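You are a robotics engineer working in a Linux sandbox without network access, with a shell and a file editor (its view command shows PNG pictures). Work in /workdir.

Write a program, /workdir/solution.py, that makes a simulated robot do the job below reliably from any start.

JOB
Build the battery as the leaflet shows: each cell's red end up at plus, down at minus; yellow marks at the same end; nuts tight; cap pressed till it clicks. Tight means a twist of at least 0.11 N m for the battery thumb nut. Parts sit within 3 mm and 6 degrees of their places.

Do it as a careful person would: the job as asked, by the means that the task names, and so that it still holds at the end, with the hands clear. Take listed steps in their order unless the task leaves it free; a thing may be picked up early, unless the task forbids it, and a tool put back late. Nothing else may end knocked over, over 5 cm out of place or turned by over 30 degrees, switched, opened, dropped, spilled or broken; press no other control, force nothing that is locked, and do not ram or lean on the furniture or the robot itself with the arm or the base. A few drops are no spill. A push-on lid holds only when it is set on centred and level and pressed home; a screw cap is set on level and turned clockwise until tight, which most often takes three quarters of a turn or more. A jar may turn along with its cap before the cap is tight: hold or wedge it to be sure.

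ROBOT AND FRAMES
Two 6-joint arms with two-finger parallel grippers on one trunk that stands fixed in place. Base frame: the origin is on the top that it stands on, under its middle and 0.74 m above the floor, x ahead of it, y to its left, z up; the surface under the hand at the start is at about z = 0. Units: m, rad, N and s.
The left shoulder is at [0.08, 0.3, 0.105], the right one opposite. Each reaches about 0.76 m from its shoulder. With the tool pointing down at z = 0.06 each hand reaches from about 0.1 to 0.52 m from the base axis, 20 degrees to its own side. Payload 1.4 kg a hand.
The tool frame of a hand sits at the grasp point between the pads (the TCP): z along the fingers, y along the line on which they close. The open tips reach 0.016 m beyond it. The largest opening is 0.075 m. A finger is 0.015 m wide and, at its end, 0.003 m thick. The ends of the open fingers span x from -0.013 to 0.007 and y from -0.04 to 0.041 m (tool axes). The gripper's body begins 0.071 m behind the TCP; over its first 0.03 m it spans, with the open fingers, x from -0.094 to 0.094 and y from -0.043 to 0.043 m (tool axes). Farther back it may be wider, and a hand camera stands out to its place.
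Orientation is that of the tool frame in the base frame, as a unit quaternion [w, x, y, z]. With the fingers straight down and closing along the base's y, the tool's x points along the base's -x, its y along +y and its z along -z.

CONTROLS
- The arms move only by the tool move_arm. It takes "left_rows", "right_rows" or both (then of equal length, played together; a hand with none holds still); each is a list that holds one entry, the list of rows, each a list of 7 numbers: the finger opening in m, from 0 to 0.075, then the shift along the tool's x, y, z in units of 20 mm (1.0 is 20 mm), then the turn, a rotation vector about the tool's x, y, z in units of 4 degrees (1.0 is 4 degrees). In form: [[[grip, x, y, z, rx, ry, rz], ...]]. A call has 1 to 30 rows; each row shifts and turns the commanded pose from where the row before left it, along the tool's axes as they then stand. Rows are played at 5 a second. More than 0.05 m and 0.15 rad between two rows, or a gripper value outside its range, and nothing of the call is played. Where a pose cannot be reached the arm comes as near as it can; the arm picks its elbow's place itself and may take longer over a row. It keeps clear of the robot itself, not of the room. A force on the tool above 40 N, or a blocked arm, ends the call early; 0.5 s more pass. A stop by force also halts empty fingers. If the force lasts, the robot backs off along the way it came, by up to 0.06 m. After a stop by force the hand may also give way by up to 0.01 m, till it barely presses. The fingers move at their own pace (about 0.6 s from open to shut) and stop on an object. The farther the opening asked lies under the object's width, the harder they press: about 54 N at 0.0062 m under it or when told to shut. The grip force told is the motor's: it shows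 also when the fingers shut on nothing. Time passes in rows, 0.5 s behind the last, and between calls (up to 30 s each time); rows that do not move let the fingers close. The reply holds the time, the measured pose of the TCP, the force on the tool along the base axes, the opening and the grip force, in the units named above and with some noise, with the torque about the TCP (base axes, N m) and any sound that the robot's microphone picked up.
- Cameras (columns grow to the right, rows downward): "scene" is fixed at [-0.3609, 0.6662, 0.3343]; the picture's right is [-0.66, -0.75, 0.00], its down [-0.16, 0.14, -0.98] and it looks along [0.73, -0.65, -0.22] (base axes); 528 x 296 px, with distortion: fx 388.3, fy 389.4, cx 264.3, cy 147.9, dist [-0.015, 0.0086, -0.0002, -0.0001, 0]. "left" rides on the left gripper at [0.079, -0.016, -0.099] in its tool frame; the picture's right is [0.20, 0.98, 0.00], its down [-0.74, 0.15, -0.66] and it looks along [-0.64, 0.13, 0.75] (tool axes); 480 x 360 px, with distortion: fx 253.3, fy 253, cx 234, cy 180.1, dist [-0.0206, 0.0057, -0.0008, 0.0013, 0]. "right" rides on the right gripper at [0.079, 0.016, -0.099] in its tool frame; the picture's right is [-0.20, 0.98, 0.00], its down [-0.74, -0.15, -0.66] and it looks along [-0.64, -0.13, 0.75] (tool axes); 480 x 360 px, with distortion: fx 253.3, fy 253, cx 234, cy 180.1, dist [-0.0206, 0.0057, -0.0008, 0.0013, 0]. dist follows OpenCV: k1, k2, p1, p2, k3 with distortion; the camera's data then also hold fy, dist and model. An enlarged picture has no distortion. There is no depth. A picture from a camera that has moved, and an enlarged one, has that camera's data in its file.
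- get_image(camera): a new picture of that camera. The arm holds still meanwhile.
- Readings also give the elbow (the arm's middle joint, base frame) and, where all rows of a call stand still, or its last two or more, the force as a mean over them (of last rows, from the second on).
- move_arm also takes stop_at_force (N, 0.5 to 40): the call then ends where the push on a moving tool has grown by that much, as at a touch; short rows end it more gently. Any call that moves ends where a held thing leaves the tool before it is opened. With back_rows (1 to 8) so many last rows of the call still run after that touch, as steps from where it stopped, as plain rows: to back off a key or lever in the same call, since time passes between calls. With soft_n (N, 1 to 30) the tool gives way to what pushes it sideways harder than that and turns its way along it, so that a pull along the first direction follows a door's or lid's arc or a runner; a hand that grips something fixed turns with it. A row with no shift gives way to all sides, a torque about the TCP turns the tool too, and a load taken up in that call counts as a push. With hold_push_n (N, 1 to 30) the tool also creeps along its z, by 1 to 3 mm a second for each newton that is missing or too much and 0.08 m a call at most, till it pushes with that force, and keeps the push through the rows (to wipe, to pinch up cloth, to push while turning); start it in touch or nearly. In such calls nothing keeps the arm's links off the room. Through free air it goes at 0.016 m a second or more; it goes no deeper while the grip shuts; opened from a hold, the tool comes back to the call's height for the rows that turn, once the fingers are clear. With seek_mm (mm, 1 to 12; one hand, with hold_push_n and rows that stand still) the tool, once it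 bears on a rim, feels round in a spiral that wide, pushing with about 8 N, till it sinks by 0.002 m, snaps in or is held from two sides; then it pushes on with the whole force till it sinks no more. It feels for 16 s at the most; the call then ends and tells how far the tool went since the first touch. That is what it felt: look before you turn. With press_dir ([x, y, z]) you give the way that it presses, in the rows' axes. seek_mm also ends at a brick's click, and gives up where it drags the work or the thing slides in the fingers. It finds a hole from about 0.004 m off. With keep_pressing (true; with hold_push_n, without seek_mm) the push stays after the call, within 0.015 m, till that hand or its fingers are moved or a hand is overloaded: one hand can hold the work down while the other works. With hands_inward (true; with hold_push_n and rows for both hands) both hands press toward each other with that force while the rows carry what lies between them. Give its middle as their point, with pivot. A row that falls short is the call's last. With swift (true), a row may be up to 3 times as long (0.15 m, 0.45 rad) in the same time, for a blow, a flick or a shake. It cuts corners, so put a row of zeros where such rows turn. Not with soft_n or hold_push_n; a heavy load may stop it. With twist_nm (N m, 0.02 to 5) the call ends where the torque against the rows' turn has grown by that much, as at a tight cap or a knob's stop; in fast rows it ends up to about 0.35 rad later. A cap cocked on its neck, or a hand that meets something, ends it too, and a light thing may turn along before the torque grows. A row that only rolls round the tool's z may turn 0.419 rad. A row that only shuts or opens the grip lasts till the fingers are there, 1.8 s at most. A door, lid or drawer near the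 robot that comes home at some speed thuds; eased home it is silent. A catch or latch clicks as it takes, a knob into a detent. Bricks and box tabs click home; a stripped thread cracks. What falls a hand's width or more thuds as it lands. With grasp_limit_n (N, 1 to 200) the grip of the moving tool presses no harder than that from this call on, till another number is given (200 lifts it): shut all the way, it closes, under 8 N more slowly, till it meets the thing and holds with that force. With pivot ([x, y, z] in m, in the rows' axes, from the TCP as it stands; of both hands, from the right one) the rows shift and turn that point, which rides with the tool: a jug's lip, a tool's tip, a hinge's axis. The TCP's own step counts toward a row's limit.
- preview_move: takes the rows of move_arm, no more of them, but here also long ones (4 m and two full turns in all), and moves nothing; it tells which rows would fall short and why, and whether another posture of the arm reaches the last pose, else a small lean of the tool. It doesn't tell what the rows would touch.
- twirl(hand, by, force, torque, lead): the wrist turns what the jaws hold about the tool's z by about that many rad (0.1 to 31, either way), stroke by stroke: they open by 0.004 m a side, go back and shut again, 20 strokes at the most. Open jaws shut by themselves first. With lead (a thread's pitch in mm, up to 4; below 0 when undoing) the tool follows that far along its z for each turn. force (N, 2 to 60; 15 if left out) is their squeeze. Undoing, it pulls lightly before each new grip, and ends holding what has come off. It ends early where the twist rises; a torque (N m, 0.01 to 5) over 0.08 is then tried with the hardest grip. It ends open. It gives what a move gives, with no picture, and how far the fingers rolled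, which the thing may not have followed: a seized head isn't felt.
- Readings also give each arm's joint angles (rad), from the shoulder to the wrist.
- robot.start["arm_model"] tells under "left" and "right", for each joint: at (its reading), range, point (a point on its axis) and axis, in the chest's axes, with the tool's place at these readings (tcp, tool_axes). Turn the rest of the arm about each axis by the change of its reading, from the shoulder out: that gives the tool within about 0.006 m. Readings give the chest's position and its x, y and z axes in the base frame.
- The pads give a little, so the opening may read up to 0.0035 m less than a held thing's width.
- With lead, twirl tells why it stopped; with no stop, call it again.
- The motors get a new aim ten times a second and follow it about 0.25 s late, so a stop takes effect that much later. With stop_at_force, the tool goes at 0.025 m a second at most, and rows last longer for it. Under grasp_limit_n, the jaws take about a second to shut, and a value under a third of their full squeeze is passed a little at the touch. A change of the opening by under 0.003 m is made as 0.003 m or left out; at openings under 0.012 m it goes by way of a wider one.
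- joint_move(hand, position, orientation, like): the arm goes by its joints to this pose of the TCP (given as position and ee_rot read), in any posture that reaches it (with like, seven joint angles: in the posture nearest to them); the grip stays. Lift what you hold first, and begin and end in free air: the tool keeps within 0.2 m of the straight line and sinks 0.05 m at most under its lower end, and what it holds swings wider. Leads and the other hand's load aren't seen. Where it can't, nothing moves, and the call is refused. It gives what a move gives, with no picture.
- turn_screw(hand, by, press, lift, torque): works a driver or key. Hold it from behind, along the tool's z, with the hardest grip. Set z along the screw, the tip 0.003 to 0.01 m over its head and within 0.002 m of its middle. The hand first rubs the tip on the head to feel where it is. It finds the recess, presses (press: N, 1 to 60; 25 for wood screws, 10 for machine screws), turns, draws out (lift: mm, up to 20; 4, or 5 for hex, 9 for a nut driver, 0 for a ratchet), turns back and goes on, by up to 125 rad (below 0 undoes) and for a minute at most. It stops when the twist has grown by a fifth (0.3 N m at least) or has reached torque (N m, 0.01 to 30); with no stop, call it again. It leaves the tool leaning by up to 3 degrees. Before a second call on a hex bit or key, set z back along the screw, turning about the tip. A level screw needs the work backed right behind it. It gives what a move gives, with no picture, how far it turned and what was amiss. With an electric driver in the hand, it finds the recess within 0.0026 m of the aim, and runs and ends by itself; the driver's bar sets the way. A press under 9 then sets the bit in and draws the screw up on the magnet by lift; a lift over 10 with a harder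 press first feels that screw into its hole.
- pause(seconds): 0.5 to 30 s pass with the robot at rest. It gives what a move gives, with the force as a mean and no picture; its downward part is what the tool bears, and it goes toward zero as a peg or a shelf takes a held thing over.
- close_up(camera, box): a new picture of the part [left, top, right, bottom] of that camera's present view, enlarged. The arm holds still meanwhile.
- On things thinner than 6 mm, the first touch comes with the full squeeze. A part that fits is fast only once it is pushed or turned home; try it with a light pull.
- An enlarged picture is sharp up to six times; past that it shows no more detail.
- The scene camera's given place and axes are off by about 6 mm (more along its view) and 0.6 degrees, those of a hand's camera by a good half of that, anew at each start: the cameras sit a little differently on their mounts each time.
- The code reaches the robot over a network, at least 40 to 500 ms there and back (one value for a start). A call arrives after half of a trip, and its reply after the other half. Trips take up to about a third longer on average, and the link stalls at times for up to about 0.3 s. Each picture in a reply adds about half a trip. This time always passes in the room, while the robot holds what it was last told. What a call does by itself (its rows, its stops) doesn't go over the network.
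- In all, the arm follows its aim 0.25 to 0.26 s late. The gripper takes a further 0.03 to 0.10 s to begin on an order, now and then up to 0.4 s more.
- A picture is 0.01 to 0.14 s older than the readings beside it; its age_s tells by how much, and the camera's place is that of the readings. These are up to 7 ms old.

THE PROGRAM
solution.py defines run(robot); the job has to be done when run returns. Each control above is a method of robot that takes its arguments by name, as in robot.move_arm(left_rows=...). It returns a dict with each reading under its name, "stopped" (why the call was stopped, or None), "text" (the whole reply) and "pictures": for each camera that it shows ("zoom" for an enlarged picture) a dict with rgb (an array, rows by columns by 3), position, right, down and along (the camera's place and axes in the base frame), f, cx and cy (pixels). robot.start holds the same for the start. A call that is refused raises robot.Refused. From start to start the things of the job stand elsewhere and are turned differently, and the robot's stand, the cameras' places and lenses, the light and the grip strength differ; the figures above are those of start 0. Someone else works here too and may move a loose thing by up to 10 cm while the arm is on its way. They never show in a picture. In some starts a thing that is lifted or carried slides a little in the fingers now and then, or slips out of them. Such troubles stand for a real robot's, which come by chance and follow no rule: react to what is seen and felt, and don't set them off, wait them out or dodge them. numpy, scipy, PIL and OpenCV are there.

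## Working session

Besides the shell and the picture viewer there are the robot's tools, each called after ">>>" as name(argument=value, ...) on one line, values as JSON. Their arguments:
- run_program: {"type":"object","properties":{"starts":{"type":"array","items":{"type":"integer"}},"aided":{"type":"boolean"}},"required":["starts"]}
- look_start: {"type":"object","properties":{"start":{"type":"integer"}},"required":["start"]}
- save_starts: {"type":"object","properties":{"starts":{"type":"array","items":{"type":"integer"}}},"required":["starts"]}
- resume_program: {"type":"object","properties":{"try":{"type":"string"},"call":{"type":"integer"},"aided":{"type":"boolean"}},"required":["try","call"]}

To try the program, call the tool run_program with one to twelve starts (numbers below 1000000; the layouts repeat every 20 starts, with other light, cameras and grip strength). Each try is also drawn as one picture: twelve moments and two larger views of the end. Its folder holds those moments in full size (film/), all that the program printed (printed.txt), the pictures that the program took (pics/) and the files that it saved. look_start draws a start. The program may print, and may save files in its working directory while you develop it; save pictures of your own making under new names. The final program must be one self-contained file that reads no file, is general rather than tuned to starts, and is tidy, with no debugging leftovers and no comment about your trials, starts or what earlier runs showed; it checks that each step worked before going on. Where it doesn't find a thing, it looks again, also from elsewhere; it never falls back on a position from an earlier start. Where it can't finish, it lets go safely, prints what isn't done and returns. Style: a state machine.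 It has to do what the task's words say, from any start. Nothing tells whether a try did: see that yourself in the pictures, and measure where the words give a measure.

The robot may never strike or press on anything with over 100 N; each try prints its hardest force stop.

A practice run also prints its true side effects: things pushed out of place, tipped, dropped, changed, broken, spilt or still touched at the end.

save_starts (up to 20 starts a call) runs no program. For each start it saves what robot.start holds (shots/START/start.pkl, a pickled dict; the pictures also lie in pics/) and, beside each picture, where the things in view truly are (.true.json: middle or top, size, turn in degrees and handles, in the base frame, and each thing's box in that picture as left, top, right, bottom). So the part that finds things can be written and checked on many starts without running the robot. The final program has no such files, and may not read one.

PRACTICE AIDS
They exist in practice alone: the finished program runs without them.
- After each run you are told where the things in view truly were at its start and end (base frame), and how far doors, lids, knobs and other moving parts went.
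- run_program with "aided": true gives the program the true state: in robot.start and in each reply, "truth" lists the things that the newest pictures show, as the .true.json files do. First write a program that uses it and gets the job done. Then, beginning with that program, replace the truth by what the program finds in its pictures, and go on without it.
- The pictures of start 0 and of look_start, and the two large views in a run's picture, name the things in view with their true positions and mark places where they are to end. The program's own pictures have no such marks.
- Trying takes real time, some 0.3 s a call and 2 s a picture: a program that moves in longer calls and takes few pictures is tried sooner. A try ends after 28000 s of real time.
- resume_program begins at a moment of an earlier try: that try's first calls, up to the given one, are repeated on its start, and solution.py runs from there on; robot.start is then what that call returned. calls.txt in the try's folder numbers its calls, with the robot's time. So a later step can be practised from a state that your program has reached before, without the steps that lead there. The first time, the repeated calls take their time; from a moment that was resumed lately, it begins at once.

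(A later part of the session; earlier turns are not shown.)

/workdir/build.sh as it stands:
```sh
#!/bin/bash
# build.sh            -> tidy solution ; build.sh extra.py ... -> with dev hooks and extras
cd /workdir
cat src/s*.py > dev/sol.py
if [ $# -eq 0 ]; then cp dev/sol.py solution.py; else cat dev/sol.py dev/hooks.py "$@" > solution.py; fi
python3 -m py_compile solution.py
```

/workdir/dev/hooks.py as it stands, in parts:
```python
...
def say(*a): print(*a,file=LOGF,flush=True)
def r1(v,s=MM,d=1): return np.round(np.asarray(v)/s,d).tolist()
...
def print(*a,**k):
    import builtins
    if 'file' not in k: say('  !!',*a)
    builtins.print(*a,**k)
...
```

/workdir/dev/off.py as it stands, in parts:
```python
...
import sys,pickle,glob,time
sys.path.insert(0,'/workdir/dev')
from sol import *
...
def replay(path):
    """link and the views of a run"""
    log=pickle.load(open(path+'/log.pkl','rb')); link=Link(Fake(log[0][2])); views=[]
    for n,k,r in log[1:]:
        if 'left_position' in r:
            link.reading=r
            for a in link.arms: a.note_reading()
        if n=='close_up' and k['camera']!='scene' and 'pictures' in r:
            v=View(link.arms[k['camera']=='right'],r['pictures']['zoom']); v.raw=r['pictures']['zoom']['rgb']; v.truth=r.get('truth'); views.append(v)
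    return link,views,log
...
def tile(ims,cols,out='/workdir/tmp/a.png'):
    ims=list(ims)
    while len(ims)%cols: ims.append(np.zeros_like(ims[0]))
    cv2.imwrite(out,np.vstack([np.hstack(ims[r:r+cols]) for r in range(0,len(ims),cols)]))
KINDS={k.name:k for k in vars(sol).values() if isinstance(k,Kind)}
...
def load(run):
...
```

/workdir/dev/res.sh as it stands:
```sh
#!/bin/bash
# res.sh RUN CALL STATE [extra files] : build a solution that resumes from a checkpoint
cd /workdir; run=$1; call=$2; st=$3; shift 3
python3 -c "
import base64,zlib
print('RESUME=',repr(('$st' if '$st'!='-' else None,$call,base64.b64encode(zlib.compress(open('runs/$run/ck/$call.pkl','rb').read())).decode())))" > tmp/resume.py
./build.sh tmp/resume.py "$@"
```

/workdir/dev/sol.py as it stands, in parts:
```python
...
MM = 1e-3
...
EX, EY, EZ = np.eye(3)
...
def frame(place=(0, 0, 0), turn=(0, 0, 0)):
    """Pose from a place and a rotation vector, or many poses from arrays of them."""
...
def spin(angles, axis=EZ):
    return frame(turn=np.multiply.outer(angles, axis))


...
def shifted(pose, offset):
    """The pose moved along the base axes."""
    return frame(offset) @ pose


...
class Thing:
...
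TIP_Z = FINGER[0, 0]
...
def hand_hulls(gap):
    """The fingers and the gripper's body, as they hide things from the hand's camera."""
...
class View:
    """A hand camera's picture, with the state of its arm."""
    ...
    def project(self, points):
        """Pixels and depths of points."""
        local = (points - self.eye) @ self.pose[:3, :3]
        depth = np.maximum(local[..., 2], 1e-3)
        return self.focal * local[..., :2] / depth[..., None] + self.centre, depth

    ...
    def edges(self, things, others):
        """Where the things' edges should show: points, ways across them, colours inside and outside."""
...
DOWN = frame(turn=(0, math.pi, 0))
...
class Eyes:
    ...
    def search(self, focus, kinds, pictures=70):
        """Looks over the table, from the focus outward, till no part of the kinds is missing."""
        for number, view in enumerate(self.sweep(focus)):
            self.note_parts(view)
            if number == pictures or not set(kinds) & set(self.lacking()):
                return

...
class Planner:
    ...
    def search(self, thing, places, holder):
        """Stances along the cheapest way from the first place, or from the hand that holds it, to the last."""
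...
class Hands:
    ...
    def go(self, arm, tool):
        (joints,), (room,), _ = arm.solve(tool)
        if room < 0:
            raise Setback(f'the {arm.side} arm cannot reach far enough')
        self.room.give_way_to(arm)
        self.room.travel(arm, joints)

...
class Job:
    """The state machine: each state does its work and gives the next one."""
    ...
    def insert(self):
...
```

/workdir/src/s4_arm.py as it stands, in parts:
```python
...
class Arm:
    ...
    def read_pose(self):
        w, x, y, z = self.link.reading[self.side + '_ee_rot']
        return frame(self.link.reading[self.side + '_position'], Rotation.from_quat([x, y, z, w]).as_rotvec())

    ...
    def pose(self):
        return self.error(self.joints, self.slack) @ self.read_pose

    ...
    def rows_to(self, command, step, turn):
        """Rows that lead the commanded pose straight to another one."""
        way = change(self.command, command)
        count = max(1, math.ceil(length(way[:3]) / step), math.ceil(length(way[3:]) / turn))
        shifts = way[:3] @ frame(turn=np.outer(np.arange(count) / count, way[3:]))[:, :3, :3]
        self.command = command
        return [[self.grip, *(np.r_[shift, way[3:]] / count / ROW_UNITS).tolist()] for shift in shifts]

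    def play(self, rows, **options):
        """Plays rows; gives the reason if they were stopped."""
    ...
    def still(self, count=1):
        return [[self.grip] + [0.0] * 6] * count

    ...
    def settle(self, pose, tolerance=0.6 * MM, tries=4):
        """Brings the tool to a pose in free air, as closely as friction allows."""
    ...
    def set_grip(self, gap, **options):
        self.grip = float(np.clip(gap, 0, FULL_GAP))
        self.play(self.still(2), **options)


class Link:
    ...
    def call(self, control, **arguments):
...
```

```bash
cd /workdir && grep -v "glide" runs/012_start5/dev.txt | cut -c1-150 | awk '/^(take|carry|insert|choose|recover)/{printf "%s ", $0; next}{print}' | cut -c1-200
```

```text
choose_part #165 t226 r58 cell 2 take #165 t226 r58     plan cell l60(24,30) l30(25,62) l30(25,62) l60(16,13) l0(16,13) l0(29,11)
   #169 refit cell True s1.00 n107 [0.5, 0.8, 0.2] [-0.0, -0.2, 0.0] 
   #177 refit cell True s0.59 n66 [-8.4, 2.0, 14.7] [0.8, -21.4, 6.3] wide
carry #177 t252 r74     plan cell l30(18,4) r30(18,4) r60(13,11) l0(13,11) l0(29,11)
   #179 refit cell True s0.96 n72 [-0.6, 0.1, -0.2] [0.3, 0.5, 0.4] 
take #183 t268 r85     plan cell r30(18,4) r60(13,12) l0(13,12) l0(29,11)
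   #187 refit cell True s0.96 n133 [-5.3, 0.5, 1.1] [-0.3, -0.3, -0.5] 
   #194 refit cell True s0.83 n76 [0.8, 0.8, 0.1] [-0.4, -0.1, -0.7] 
carry #194 t287 r93     plan cell r60(8,14) l0(8,14) l0(29,11)
   #196 refit cell True s0.87 n77 [0.2, 0.1, -0.1] [0.0, -0.2, 0.0] 
take #200 t299 r100     plan cell l0(8,14) l0(29,11)
   #204 refit cell True s0.98 n133 [-0.5, -0.4, -0.0] [-0.1, -0.4, -0.0] 
   #210 refit cell True s1.00 n102 [-0.4, -1.3, -0.3] [-1.1, -0.3, -0.0] 
carry #210 t313 r105     plan cell l1(29,11)
insert #211 t316 r106     #212 refit cell True s0.99 n105 [0.3, -0.2, -0.2] [-0.1, -0.2, 0.0] 
   #212 refit cradle True s0.83 n488 [-0.1, 0.4, -0.0] [0.1, -0.0, 0.2] 
   #217 refit cell True s0.95 n95 [0.1, -0.0, -0.2] [0.1, 0.0, 0.0] 
   #217 refit cradle True s0.82 n584 [-0.4, -1.1, 0.4] [0.1, -0.0, -0.3] 
   #221 refit cell True s0.97 n99 [0.1, -0.0, -0.1] [-0.0, -0.0, 0.0] 
   #221 refit cradle True s0.82 n582 [0.1, -0.1, 0.1] [0.0, -0.0, 0.0] 
choose_part #225 t328 r112 cell 3 take #225 t328 r112     plan cell l0(32,35) l0(24,5) r45(24,5) r45(13,-7) l45(13,-7) l45(16,13) l0(16,13) l0(27,15)
   #228 refit cell True s1.00 n102 [-0.3, 0.5, -0.0] [0.1, 0.0, -0.0] 
   #233 refit cell True s1.00 n102 [-0.7, -1.1, 0.8] [-0.5, -0.6, 0.0] 
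carry #233 t361 r144     plan cell l1(15,17) l45(15,17) l45(21,7) r45(21,7) r45(22,7) l0(22,7) l0(27,15)
   #235 refit cell True s1.00 n97 [-0.2, 0.0, 0.2] [0.2, 0.1, 0.0] 
take #239 t389 r176     plan cell l45(15,17) l45(19,55) l30(19,55) l60(40,18) l0(40,18) l0(27,15)
   #242 refit cell True s0.98 n130 [-2.4, -1.5, 0.2] [-0.1, 0.4, -0.0] 
   #249 refit cell True s0.92 n49 [-1.8, 0.0, 3.0] [-3.2, 2.9, -2.9] wide
carry #249 t408 r190     plan cell l48(16,10) r30(16,10) r60(9,-8) l0(9,-8) l0(27,15)
   #251 refit cell True s0.87 n45 [-0.6, 0.4, -0.3] [-0.2, 0.4, -0.3] 
take #255 t422 r202     plan cell r30(16,10) r60(12,14) l0(12,14) l0(27,15)
   #259 refit cell True s0.92 n132 [-6.6, -1.7, 1.2] [-0.1, -0.2, -4.4] 
  !! the cell lies otherwise than was thought.
recover #259 t434 r208  choose_part #259 t434 r208 cell 3 take #259 t434 r208     plan cell r45(15,9) r45(23,6) l0(23,6) l0(27,15)
   #262 refit cell True s0.97 n127 [0.1, -0.4, 0.1] [0.0, 0.0, -0.3] 
  !! the cell is no longer where it was.
recover #263 t439 r213  choose_part #263 t439 r213 cell 3    stock [('cradle', 290.7, 125.4, 48.1, 0.78), ('tray', 305.6, -128.1, 4.9, 0.0), ('tray', 286.4, 348.3, 9.9, 0.0), ('holder', 271.3, -78.2, 
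take #266 t443 r215     plan cell r43(15,9) r45(19,9) l0(19,9) l0(27,15)
   #269 refit cell True s0.96 n118 [-1.6, -0.0, 1.7] [0.5, 1.4, -0.8] 
  !! the cell is no longer where it was.
recover #270 t449 r219  choose_part #270 t449 r219 cell 3    stock [('cradle', 290.7, 125.4, 48.1, 0.78), ('tray', 305.6, -128.1, 4.9, 0.0), ('tray', 286.4, 348.3, 9.9, 0.0), ('holder', 271.3, -78.2, 
take #273 t451 r221     plan cell r44(16,9) r45(24,5) l0(24,5) l0(27,15)
   #276 refit cell True s0.93 n119 [-0.1, -0.9, 0.6] [0.2, 0.7, -0.4] 
  !! the cell is no longer where it was.
recover #277 t457 r226  choose_part #277 t457 r226 cell 3    stock [('cradle', 290.7, 125.4, 48.1, 0.78), ('tray', 305.6, -128.1, 4.9, 0.0), ('tray', 286.4, 348.3, 9.9, 0.0), ('holder', 271.3, -78.2, 
take #281 t465 r229     plan cell r29(16,9) r60(10,10) l0(10,10) l0(27,15)
   #285 refit cell True s0.98 n133 [-3.2, 2.6, 2.2] [0.3, 0.8, 0.1] 
   #293 refit cell True s0.80 n79 [1.8, 0.0, -2.1] [-0.4, 0.4, -0.7] wide
carry #293 t484 r238     plan cell r60(8,7) l0(8,7) l0(27,15)
   #295 refit cell True s0.91 n75 [0.5, 0.1, -0.6] [0.0, 0.0, 0.0] 
take #299 t497 r246     plan cell l0(8,7) l0(27,15)
   #303 refit cell True s0.98 n133 [0.1, 0.7, 0.0] [0.0, -0.6, -0.0] 
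   #309 refit cell True s0.95 n110 [-0.2, -1.5, -0.3] [-0.4, -0.3, -0.0] 
carry #309 t511 r252     plan cell l1(27,15)
insert #310 t515 r254     #311 refit cell True s0.96 n111 [0.1, -0.0, -0.0] [-0.0, 0.1, -0.0] 
   #311 refit cradle True s0.88 n716 [0.7, 0.9, -0.1] [-0.1, -0.1, 0.1] 
   #316 refit cell True s0.94 n98 [0.1, -0.1, -0.0] [-0.1, -0.1, -0.0] 
   #316 refit cradle True s0.84 n614 [-0.7, -0.9, 0.2] [-0.1, -0.3, -0.2] 
   #318 refit cell True s0.92 n99 [0.1, -0.0, -0.1] [0.0, -0.1, 0.0] 
   #318 refit cradle True s0.84 n607 [-0.3, 0.6, -0.3] [0.0, -0.0, 0.0] 
   #320 move_arm {'hold_push_n': 5, 'seek_mm': 3} {'the left tool went since the first touch': [-0.0013, 0.0, -0.0032]}
choose_part #323 t543 r272 cell 4 take #323 t543 r272     plan cell l1(23,35) l0(26,12)
   #326 refit cell True s1.00 n112 [0.0, 0.6, -0.0] [0.3, 0.2, -0.1] 
   #334 refit cell True s0.99 n101 [-0.3, -0.9, 0.7] [-0.7, -1.0, 0.0] 
carry #334 t554 r277     plan cell l1(26,12)
insert #335 t559 r281     #336 refit cell True s1.00 n86 [0.0, 0.1, -0.1] [0.2, -0.0, 0.0] 
   #336 refit cradle True s0.80 n430 [8.4, 0.7, 0.2] [0.2, -0.2, -4.4] wide
   #341 refit cell True s1.00 n69 [-0.2, -0.0, 0.3] [-0.0, 0.1, -0.0] 
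   #341 refit cradle True s0.80 n491 [-0.6, -0.1, 0.2] [0.2, -0.1, -0.2] 
choose_part #345 t568 r286 cell 5 take #345 t568 r286     plan cell l60(34,39) l30(27,57) l30(27,57) l60(16,44) l0(16,44) l0(33,13)
   #348 refit cell True s0.97 n119 [0.4, 0.2, 0.2] [-0.6, -0.1, 0.1] 
   #356 refit cell True s0.99 n114 [-1.5, -0.1, 1.1] [0.4, -0.6, -0.6] 
carry #356 t589 r304     plan cell l30(12,50) l30(12,50) l60(19,12) l0(19,12) l0(33,13)
   #358 refit cell True s0.92 n115 [-0.2, -0.2, 0.6] [-0.3, -0.3, 0.5] 
take #362 t603 r316     plan cell l30(12,50) l60(34,20) l0(34,20) l0(33,13)
   #365 refit cell True s0.99 n142 [0.3, -6.4, -0.4] [0.1, 1.1, 0.2] 
  !! the cell lies otherwise than was thought.
recover #365 t614 r325  choose_part #365 t614 r325 cell 5 take #365 t614 r325     plan cell l29(12,49) l60(15,10) l0(15,10) l0(33,13)
   #368 refit cell True s0.98 n133 [1.1, 1.8, 1.3] [-0.0, -0.3, 0.3] 
   #374 refit cell True s0.80 n66 [-0.8, -0.2, -0.2] [0.1, -0.1, 0.2] 
carry #374 t631 r335     plan cell l60(16,14) l0(16,14) l0(33,13)
   #376 refit cell True s0.85 n67 [0.0, -0.1, 0.3] [-0.1, -0.3, -0.1] 
take #380 t645 r347     plan cell l0(16,14) l0(33,13)
   #383 refit cell True s1.00 n133 [-0.8, -0.5, 0.1] [0.2, -0.5, -0.0] 
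   #390 refit cell True s0.98 n99 [-0.2, -0.7, -0.3] [-0.7, -0.4, -0.0] 
carry #390 t656 r353     plan cell l1(33,13)
insert #391 t660 r356     #392 refit cell True s1.00 n103 [0.0, 0.0, -0.1] [0.0, 0.2, -0.0] 
   #392 refit cradle True s0.85 n589 [-0.8, -1.4, -0.6] [0.0, -0.2, -0.2] 
   #397 refit cell True s0.93 n74 [0.1, 0.1, 0.0] [0.4, -0.2, 0.0] 
   #397 refit cradle True s0.85 n696 [0.1, 0.8, -0.5] [0.1, -0.1, 0.1] 
   #402 refit cell True s0.90 n72 [0.1, -0.0, -0.1] [0.0, 0.1, 0.0] 
   #402 refit cradle True s0.84 n704 [-0.0, 0.1, -0.6] [0.1, -0.1, 0.1] 
choose_part #406 t672 r364 cell 6 take #406 t672 r364     plan cell l0(23,41) l0(32,10)
   #409 refit cell True s1.00 n112 [-0.7, 1.1, 0.0] [0.7, 0.3, -0.1] 
   #415 refit cell True s0.96 n103 [-0.8, -0.4, 0.6] [-0.4, -0.9, 0.0] 
carry #415 t681 r370     plan cell l1(32,10)
insert #416 t688 r373     #417 refit cell True s0.91 n103 [0.0, -0.1, 0.0] [0.1, 0.2, -0.0] 
   #417 refit cradle True s0.79 n810 [0.0, -0.8, -0.3] [-0.1, -0.0, -0.0] wide
   #420 refit cell True s0.97 n78 [0.1, 0.0, -0.1] [0.1, 0.6, -0.0] 
   #420 refit cradle True s0.76 n803 [-0.2, 0.9, -0.3] [-0.1, 0.1, 0.2] wide
   #425 refit cell True s0.99 n78 [0.0, 0.0, -0.1] [0.1, 0.3, -0.0] 
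   #425 refit cradle True s0.73 n837 [0.2, -0.3, -0.3] [-0.2, -0.0, -0.0] wide
   #427 move_arm {'hold_push_n': 5, 'seek_mm': 3} {'the left tool went since the first touch': [-0.0002, 0.0007, -0.0001]}
choose_part #430 t718 r391 top holder take #430 t718 r391     plan top holder l0(27,-8) l0(30,13)
   #433 refit top holder False s0.12 n418 [1.5, 2.5, -1.2] [0.3, -1.9, 1.8] wide
  !! the top holder is no longer where it was.
recover #435 t722 r395  choose_part #435 t722 r395 top holder take #435 t722 r395     plan top holder l0(24,-8) l0(30,13)
   #438 refit top holder True s0.92 n418 [1.1, 0.6, 0.2] [-0.1, -0.1, 0.2] 
   #446 refit top holder True s0.94 n388 [-0.7, -0.5, 0.1] [-0.1, 0.1, -0.2] 
carry #446 t732 r398     plan top holder l0(30,13)
insert #447 t735 r401     #448 refit top holder True s0.97 n388 [-0.0, 0.1, 0.1] [0.1, -0.0, 0.0] 
   #448 refit cradle True s0.77 n77 [-4.9, -0.1, -0.3] [-0.1, -0.0, -3.5] wide
   #453 refit top holder True s0.96 n388 [-0.0, -0.0, 0.0] [0.0, -0.0, 0.0] 
   #453 refit cradle True s0.66 n53 [0.1, 0.2, -0.6] [-0.1, -0.2, 0.0] wide
   #455 refit top holder True s0.96 n388 [0.0, -0.0, 0.0] [-0.0, -0.0, 0.0] 
   #455 refit cradle True s0.75 n56 [-0.0, 0.3, -0.5] [0.1, -0.2, 0.2] wide
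choose_part #459 t746 r408  end #459 r408
```

View /workdir/runs/012_start5/film.png

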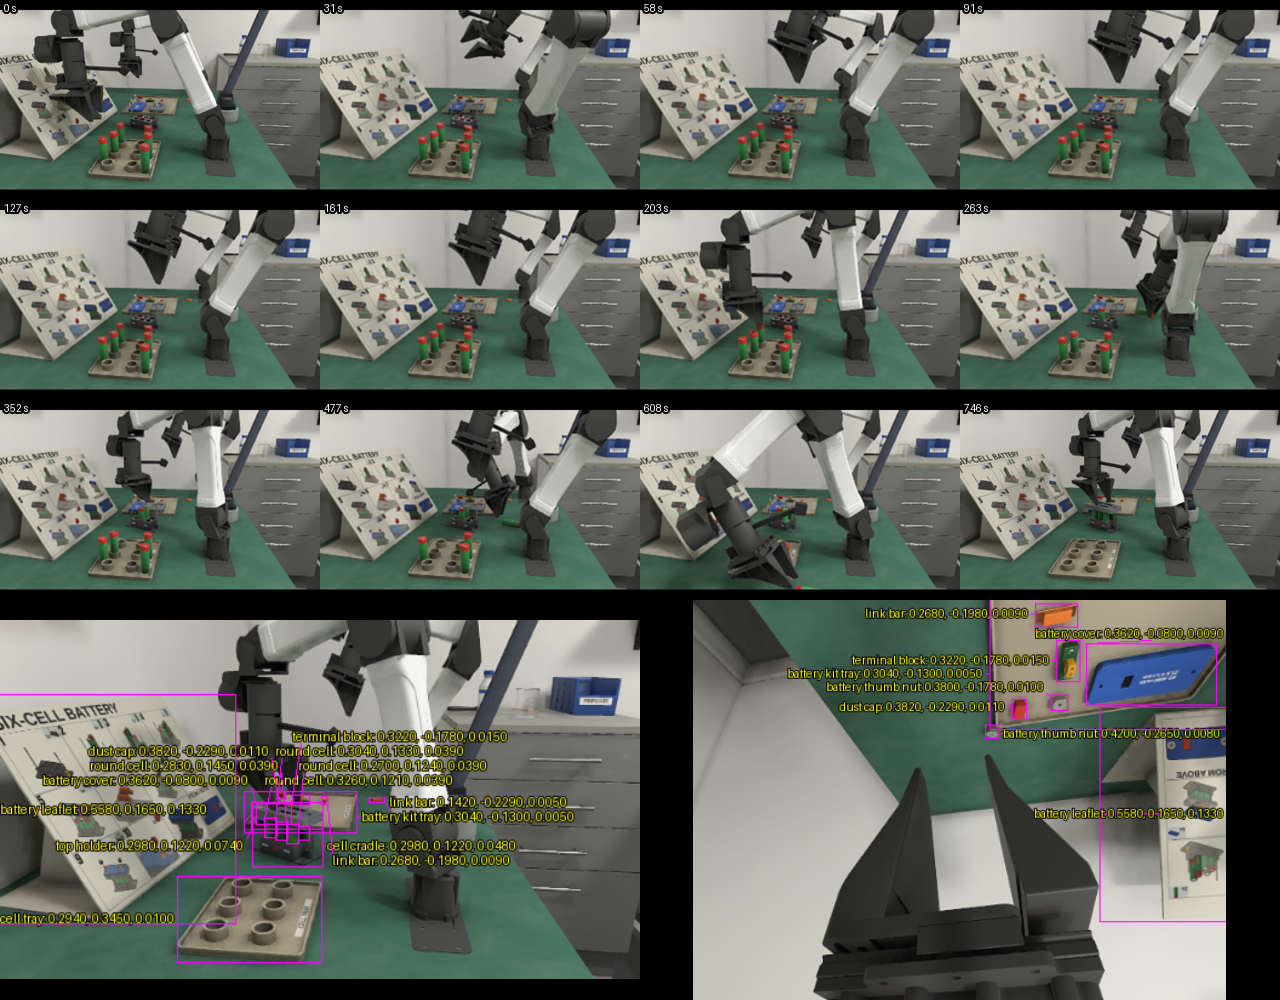

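```bash
cd /workdir && cat > dev/tr.py <<'E'
"""truth changes over time: tr.py RUN name-substring [from to]"""
import sys,pickle,re,numpy as np
run,name=sys.argv[1:3]; lo,hi=(int(v) for v in (sys.argv[3:5] or (0,99999)))
log=pickle.load(open(f'/workdir/runs/{run}/log.pkl','rb')); n0=int(re.search(r'#(\d+)',open(f'/workdir/runs/{run}/dev.txt').read()).group(1))
seen=set()
for i,(n,k,r) in enumerate(log,n0):
    if n!='close_up' and n!='get_image' and i>n0: continue
    for t in r.get('truth') or []:
        if name in t['name']:
            key=(tuple(t['centre']),t['yaw'] if 'cell' not in t['name'] or 'cradle' in t['name'] else 0,t.get('tilt'))
            if key not in seen and lo<=i<=hi: print('#%d'%i,t['name'],t['centre'],t['yaw'],t.get('tilt'),{a:b for a,b in t.items() if a not in('name','centre','size','yaw','tilt','foot_top_z','box')} or '')
            seen.add(key)
E
cat > dev/vw.py <<'E'
"""vw.py RUN call... : pictures with the fitted edges"""
import sys; sys.path.insert(0,'/workdir/dev')
from off import *
import re
run=sys.argv[1]; path='/workdir/runs/'+run
log=pickle.load(open(path+'/log.pkl','rb')); n0=int(re.search(r'#(\d+)',open(path+'/dev.txt').read()).group(1)); V=pickle.load(open(path+'/views.pkl','rb'))
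ims=[]
for c in map(int,sys.argv[2:]):
    n,k,r=log[c-n0]; p=r['pictures']['zoom']; im=np.ascontiguousarray(p['rgb'][...,::-1])
    vs=[v for v in V if v[0]==c]
    if vs:
        v=View.__new__(View); v.tool,v.pose=vs[-1][2:4]; v.eye=v.pose[:3,3]; v.hand=hand_hulls(vs[-1][4]); v.focal,v.centre=p['f'],np.array([p['cx'],p['cy']]); v.size=np.array([480,360])
        for w in vs:
            ts=[Thing(KINDS[a],b) for a,b,m in w[5] if m]; os_=[Thing(KINDS[a],b) for a,b,m in w[5] if not m]
            for u in v.project(v.edges(ts,os_)[0])[0]: cv2.circle(im,tuple(np.round(u).astype(int)),0 if len(ts)>1 else 1,(0,255,255) if w[1]=='cradle' else (255,0,255),-1)
    cv2.putText(im,str(c),(3,14),0,.5,(255,255,255),1); ims.append(im)
tile(ims,min(3,len(ims)) if len(ims)!=4 else 2)
E
python3 dev/tr.py 012_start5 holder; python3 dev/tr.py 012_start5 cradle; python3 dev/tr.py 012_start5 "round cell" 166 260; grep -E "#(319|320|321|322|426|427|428|429|456|457|458) " runs/012_start5/dev.txt | cut -c1-120; python3 dev/vw.py 012_start5 177 249 262 318 448 455
```

```text
#165 top holder [0.272, -0.08, 0.011] -90.0 0 
#433 top holder [0.242, -0.079, 0.011] -90.0 0 
#446 top holder [0.244, -0.08, 0.038] -89.0 0 
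#448 top holder [0.304, 0.122, 0.111] -26.0 0 
#453 top holder [0.297, 0.122, 0.106] -30.0 0 
#165 cell cradle [0.295, 0.123, 0.048] -22.0 0 
#326 cell cradle [0.303, 0.122, 0.048] -27.0 0 
#433 cell cradle [0.298, 0.122, 0.048] -30.0 0 
#177 round cell [0.248, 0.298, 0.064] -112.0 1 
#179 round cell [0.152, 0.069, 0.038] 43.0 89 
#187 round cell [0.148, 0.063, 0.011] -129.0 90 
#194 round cell [0.147, 0.062, 0.035] 73.0 90 
#196 round cell [0.091, 0.139, 0.062] -32.0 178 
#204 round cell [0.089, 0.14, 0.035] -31.0 180 
#210 round cell [0.09, 0.139, 0.062] -31.0 179 
#212 round cell [0.282, 0.092, 0.078] 6.0 179 
#217 round cell [0.291, 0.111, 0.07] 6.0 179 
#221 round cell [0.291, 0.111, 0.069] 6.0 179 
#228 round cell [0.291, 0.111, 0.039] 6.0 180 
#233 round cell [0.332, 0.345, 0.062] -90.0 0 
#235 round cell [0.157, 0.167, 0.063] -37.0 0 
#242 round cell [0.156, 0.166, 0.035] -37.0 0 
#249 round cell [0.157, 0.166, 0.061] -37.0 0 
#251 round cell [0.127, 0.104, 0.041] -109.0 92 
#259 round cell [0.127, 0.102, 0.011] -110.0 90 
     glide #319 miss [-0.3, -0.0, 2.6] [-1.0, -1.0, -0.4] gap 0.0201
   #320 move_arm {'hold_push_n': 5, 'seek_mm': 3} {'the left tool went since the first touch': [-0.0013, 0.0, -0.0032]}
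     glide #321 miss [1.2, 0.5, -10.0] [2.2, -1.4, 1.5] gap 0.0199
     glide #426 miss [0.4, -0.4, 3.3] [-0.6, 0.3, 0.4] gap 0.0201
   #427 move_arm {'hold_push_n': 5, 'seek_mm': 3} {'the left tool went since the first touch': [-0.0002, 0.0007, -0.0001
     glide #428 miss [1.0, 0.1, -12.7] [-2.7, 2.2, -2.3] gap 0.0201
     glide #456 miss [-1.2, -0.3, 0.9] [1.1, -0.8, 0.0] gap 0.0575
     glide #457 miss [-0.2, 0.4, 1.2] [-1.5, 0.5, 0.1] gap 0.0575
```

View /workdir/tmp/a.png

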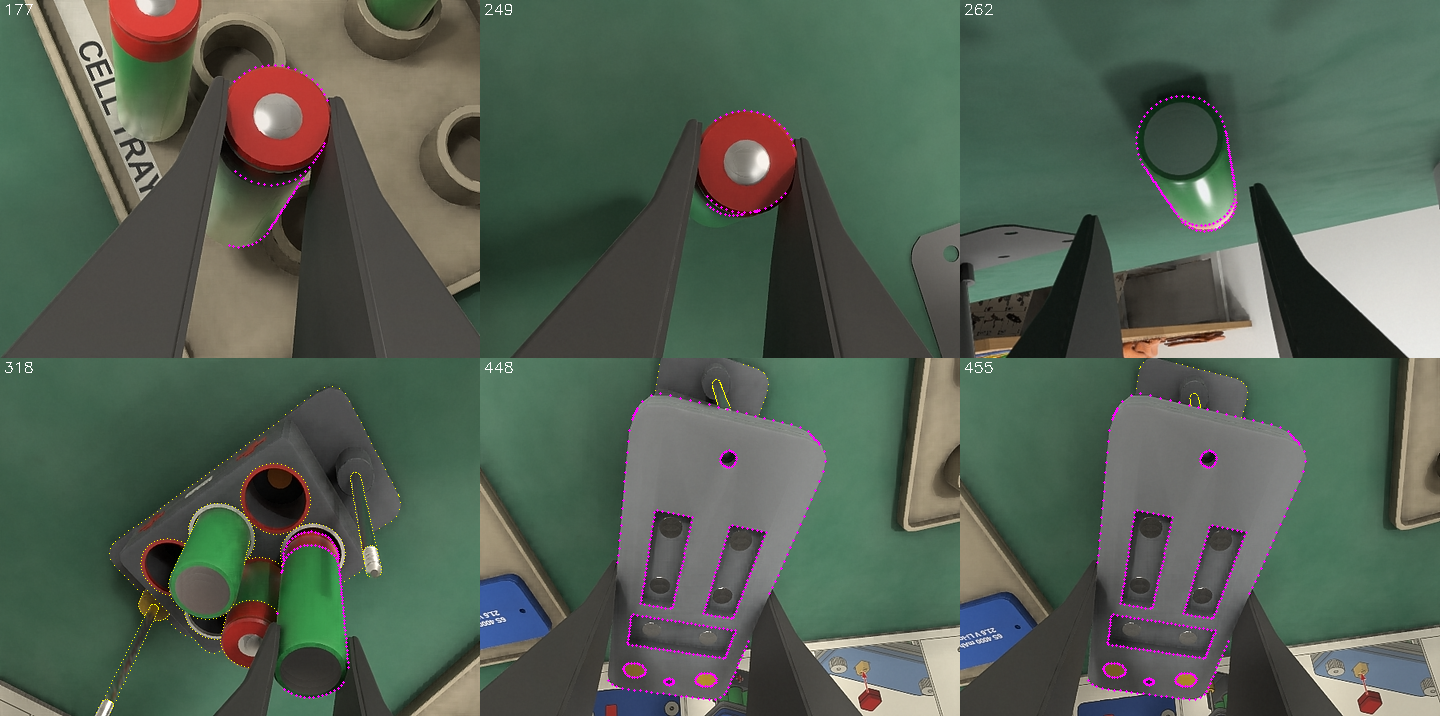

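```bash
cd /workdir && python3 - <<'E'
import pickle
log=pickle.load(open('runs/012_start5/log.pkl','rb'))
for c in (319,320,321,426,427,428):
    n,k,r=log[c-165]; print(c,r['t'],r['left_position'],r['left_contact_force'],r['left_torque'],[l for l in r['text'].split('\n') if not l.startswith(('left','right','chest','t:'))])
E
cat > dev/x2.py <<'E'
def exp(job):
    a=job.arms[0]; a.set_grip(0)
    T=frame((0.2,0.2,TIP_Z))@spin(0.3)@DOWN
    job.hands.go(a,shifted(T,.03*EZ)); a.settle(shifted(T,.004*EZ))
    def st(tag): 
        e=a.pose[:3,3]-T[:3,3]; say(tag,'#%d'%REC[0].n,'t%.1f'%a.link.reading['t'],'pos',r1(e),'cmd-read',r1(a.command[:3,3]-a.read_pose[:3,3]),a.link.reading['left_contact_force'],a.link.reading['stopped'] or '')
    def dz(d,n=1,**o): a.play(a.rows_to(shifted(a.command,d*MM*EZ),abs(d)*MM/n+1e-9,1)+a.still(2),**o)
    st('start')
    for k in range(9): dz(-2); st('down2')
    for k in range(4): dz(6); st('up6')
    a.settle(shifted(T,.004*EZ)); st('settled')
    dz(-25,10,stop_at_force=10); st('stop10'); dz(10); st('up10')
    a.settle(shifted(T,.002*EZ)); st('settled')
    a.play(a.still(10),hold_push_n=3); st('push3'); a.play(a.still(3)); st('wait'); dz(10); st('up10'); dz(10); st('up10')
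    a.settle(shifted(T,.002*EZ)); st('settled')
    a.play(a.still(10),hold_push_n=10); st('push10'); a.play(a.still(3)); st('wait'); dz(10); st('up10'); dz(10); st('up10')
    a.settle(shifted(T,.002*EZ)); st('settled')
    a.play(a.still(3),hold_push_n=3,seek_mm=2); st('seek'); a.play(a.still(3)); st('wait'); dz(10); st('up10'); dz(10); st('up10')
Job.exp=exp
E
dev/res.sh 011_start5 165 exp dev/x2.py
```

```text
319 521.3 [0.2754, 0.1408, 0.1043] [-1.0, -1.0, -0.4] [0.04, 0.04, -0.01] []
320 539.6 [0.276, 0.1419, 0.0814] [-2.9, -0.5, 7.9] [-0.07, -0.26, -0.06] ['the left tool went since the first touch: [-0.0013, 0.0, -0.0032]']
321 541.0 [0.2766, 0.141, 0.0822] [2.2, -1.4, 1.5] [-0.12, 0.2, 0.03] []
426 695.0 [0.3202, 0.0941, 0.105] [-0.6, 0.3, 0.4] [-0.02, 0.03, -0.03] []
427 713.9 [0.319, 0.0957, 0.0769] [-3.3, 0.2, 6.5] [0.13, 0.06, -0.03] ['the left tool went since the first touch: [-0.0002, 0.0007, -0.0001]']
428 715.7 [0.3202, 0.0947, 0.0792] [-2.7, 2.2, -2.3] [0.01, -0.02, 0.02] []
```

>>> resume_program(try="011_start5", call=165)

```text
start 5: the program ran to its end; ended at 297 s after 49 calls; force stops 0; side effects: none; picture: runs/013_start5/film.png
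truly, at the start (base frame, m): cell cradle middle [0.295, 0.123, 0.048], turned -22.0 degrees; round cell middle [0.238, 0.408, 0.039], turned 106.0 degrees; round cell middle [0.348, 0.384, 0.039], turned 123.0 degrees; round cell middle [0.242, 0.343, 0.039], turned 129.0 degrees; round cell middle [0.332, 0.345, 0.039], turned -90.0 degrees; round cell middle [0.248, 0.298, 0.039], turned -112.0 degrees; round cell middle [0.332, 0.288, 0.039], turned -90.0 degrees; link bar middle [0.142, -0.229, 0.005], turned 21.0 degrees; link bar middle [0.268, -0.198, 0.009], turned -90.0 degrees; top holder middle [0.272, -0.08, 0.011], turned -90.0 degrees; terminal block middle [0.322, -0.178, 0.015], turned -90.0 degrees; battery cover middle [0.362, -0.08, 0.009], turned -90.0 degrees; battery thumb nut middle [0.38, -0.178, 0.01], turned -90.0 degrees; battery thumb nut middle [0.419, -0.265, 0.008], turned 15.0 degrees; dust cap middle [0.382, -0.229, 0.011], turned 81.0 degrees; cell tray middle [0.294, 0.345, 0.01], turned -90.0 degrees
truly, at the end (base frame, m): cell cradle middle [0.295, 0.123, 0.048], turned -22.0 degrees; round cell middle [0.238, 0.408, 0.039], turned 106.0 degrees; round cell middle [0.348, 0.384, 0.039], turned 123.0 degrees; round cell middle [0.242, 0.343, 0.039], turned 129.0 degrees; round cell middle [0.332, 0.345, 0.039], turned -90.0 degrees; round cell middle [0.248, 0.298, 0.039], turned -112.0 degrees; round cell middle [0.3, 0.134, 0.039], turned -78.0 degrees; link bar middle [0.142, -0.229, 0.005], turned 21.0 degrees; link bar middle [0.268, -0.198, 0.009], turned -90.0 degrees; top holder middle [0.272, -0.08, 0.011], turned -90.0 degrees; terminal block middle [0.322, -0.178, 0.015], turned -90.0 degrees; battery cover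 middle [0.362, -0.08, 0.009], turned -90.0 degrees; battery thumb nut middle [0.38, -0.178, 0.01], turned -90.0 degrees; battery thumb nut middle [0.419, -0.265, 0.008], turned 15.0 degrees; dust cap middle [0.382, -0.229, 0.011], turned 81.0 degrees; cell tray middle [0.294, 0.345, 0.01], turned -90.0 degrees
```

```bash
cd /workdir && cut -c1-250 runs/013_start5/dev.txt
```

```text
start #171 t233.7 pos [-0.7, 0.1, 3.3] cmd-read [-0.1, 0.2, -0.3] [-1.6, -0.4, -0.6] 
down2 #172 t234.8 pos [-0.2, 0.0, 2.2] cmd-read [-0.6, 0.3, -1.2] [0.1, -0.3, -0.2] 
down2 #173 t236.0 pos [-0.5, -0.1, 0.9] cmd-read [-0.2, 0.5, -1.9] [-0.4, -0.1, 2.1] 
down2 #174 t237.2 pos [-0.5, 0.0, 0.8] cmd-read [-0.3, 0.3, -3.8] [0.1, 0.0, 4.0] 
down2 #175 t238.3 pos [-0.5, -0.2, 0.7] cmd-read [-0.3, 0.5, -5.7] [-0.8, 0.8, 6.5] 
down2 #176 t239.5 pos [-0.4, 0.0, 0.6] cmd-read [-0.4, 0.3, -7.6] [0.3, 0.3, 8.2] 
down2 #177 t240.6 pos [-0.4, 0.0, 0.5] cmd-read [-0.4, 0.3, -9.5] [-0.7, 0.6, 10.3] 
down2 #178 t241.8 pos [-0.5, -0.3, 0.4] cmd-read [-0.2, 0.7, -11.4] [-0.8, 0.1, 12.5] 
down2 #179 t243.0 pos [-0.6, -0.4, 0.2] cmd-read [-0.1, 0.8, -13.2] [-0.7, 0.9, 13.8] 
down2 #180 t244.1 pos [-0.5, -0.3, 0.1] cmd-read [-0.2, 0.6, -15.1] [0.2, 0.9, 16.2] 
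up6 #181 t245.3 pos [-0.4, -0.6, 0.4] cmd-read [-0.1, 0.9, -9.4] [-0.2, 0.1, 9.9] 
up6 #182 t246.4 pos [-0.4, -0.4, 0.7] cmd-read [-0.2, 0.6, -3.7] [-0.4, 0.3, 4.5] 
up6 #183 t247.6 pos [-1.5, -0.0, 1.9] cmd-read [1.3, 0.2, 1.2] [-0.9, 0.8, -1.0] 
up6 #184 t248.8 pos [-1.4, 0.0, 7.8] cmd-read [1.0, -0.0, 1.3] [0.1, -0.8, 0.1] 
settled #188 t251.8 pos [-0.7, 0.5, 3.7] cmd-read [0.9, -0.7, 0.4] [1.5, -1.7, -0.1] 
   #189 move_arm {'stop_at_force': 10} {'stopped': "stopped in row 6 (left hand): the force on the tool changed by as much as was asked; the commanded pose now lies on the row's line, as far along as the tool got", 'stopped in row 6 (left hand)': "th
stop10 #189 t253.6 pos [-1.0, 0.6, 1.4] cmd-read [0.0, 0.0, 0.0] [0.2, -1.1, 0.9] stopped in row 6 (left hand): the force on the tool changed by as much as was asked; the commanded pose now lies on the row's line, as far along as the tool got
up10 #190 t254.7 pos [-1.2, 1.0, 8.2] cmd-read [0.6, -0.6, 3.3] [-0.3, -0.2, -0.7] 
settled #194 t258.1 pos [-0.9, -0.1, 1.1] cmd-read [0.7, -0.1, 0.9] [3.8, -0.8, -1.4] 
   #195 move_arm {'hold_push_n': 3} {}
push3 #195 t260.7 pos [0.5, -0.5, 0.6] cmd-read [0.0, 0.0, 0.0] [-0.4, -0.3, 5.7] 
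wait #196 t261.9 pos [0.4, -0.6, 0.6] cmd-read [0.1, 0.1, 0.0] [0.3, 0.0, 6.5] 
up10 #197 t263.0 pos [-2.2, 0.6, 4.1] cmd-read [3.2, -1.2, 6.6] [0.3, 1.2, -0.7] 
up10 #198 t264.2 pos [-1.1, -0.0, 13.8] cmd-read [1.9, -0.7, 7.0] [0.2, 0.0, -1.1] 
settled #202 t267.4 pos [-0.3, 0.8, 0.9] cmd-read [0.5, -0.3, 0.9] [0.3, -2.0, 0.2] 
   #203 move_arm {'hold_push_n': 10} {}
push10 #203 t270.0 pos [-0.1, 0.6, 0.5] cmd-read [0.0, 0.0, 0.0] [0.2, 0.8, 11.3] 
wait #204 t271.2 pos [-0.1, 0.6, 0.5] cmd-read [0.0, 0.0, 0.0] [-0.7, 0.2, 11.2] 
up10 #205 t272.3 pos [-0.0, 0.5, 1.0] cmd-read [0.1, 0.0, 9.5] [1.1, -0.9, 2.9] 
up10 #206 t273.5 pos [-1.9, 1.4, 6.7] cmd-read [2.2, -1.1, 14.0] [-0.2, -0.3, -0.7] 
settled #210 t276.7 pos [0.5, -0.1, 0.6] cmd-read [0.5, -0.4, 0.9] [-0.1, 0.5, 6.3] 
   #211 move_arm {'hold_push_n': 3, 'seek_mm': 2} {'the left tool went since the first touch': [0.0, 0.0002, 0.0001]}
seek #211 t293.5 pos [0.6, -0.1, 0.8] cmd-read [0.0, 0.0, 0.0] [1.5, 1.3, 6.1] 
wait #212 t294.6 pos [0.6, -0.1, 0.8] cmd-read [0.0, 0.0, 0.0] [0.7, 2.5, 5.7] 
up10 #213 t295.8 pos [0.6, -0.5, 3.5] cmd-read [0.0, 0.4, 7.3] [0.7, -0.4, -0.6] 
up10 #214 t297.0 pos [2.7, -1.6, 14.4] cmd-read [-2.2, 1.5, 6.4] [0.8, 0.5, -0.5] 
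end #214 r28
```

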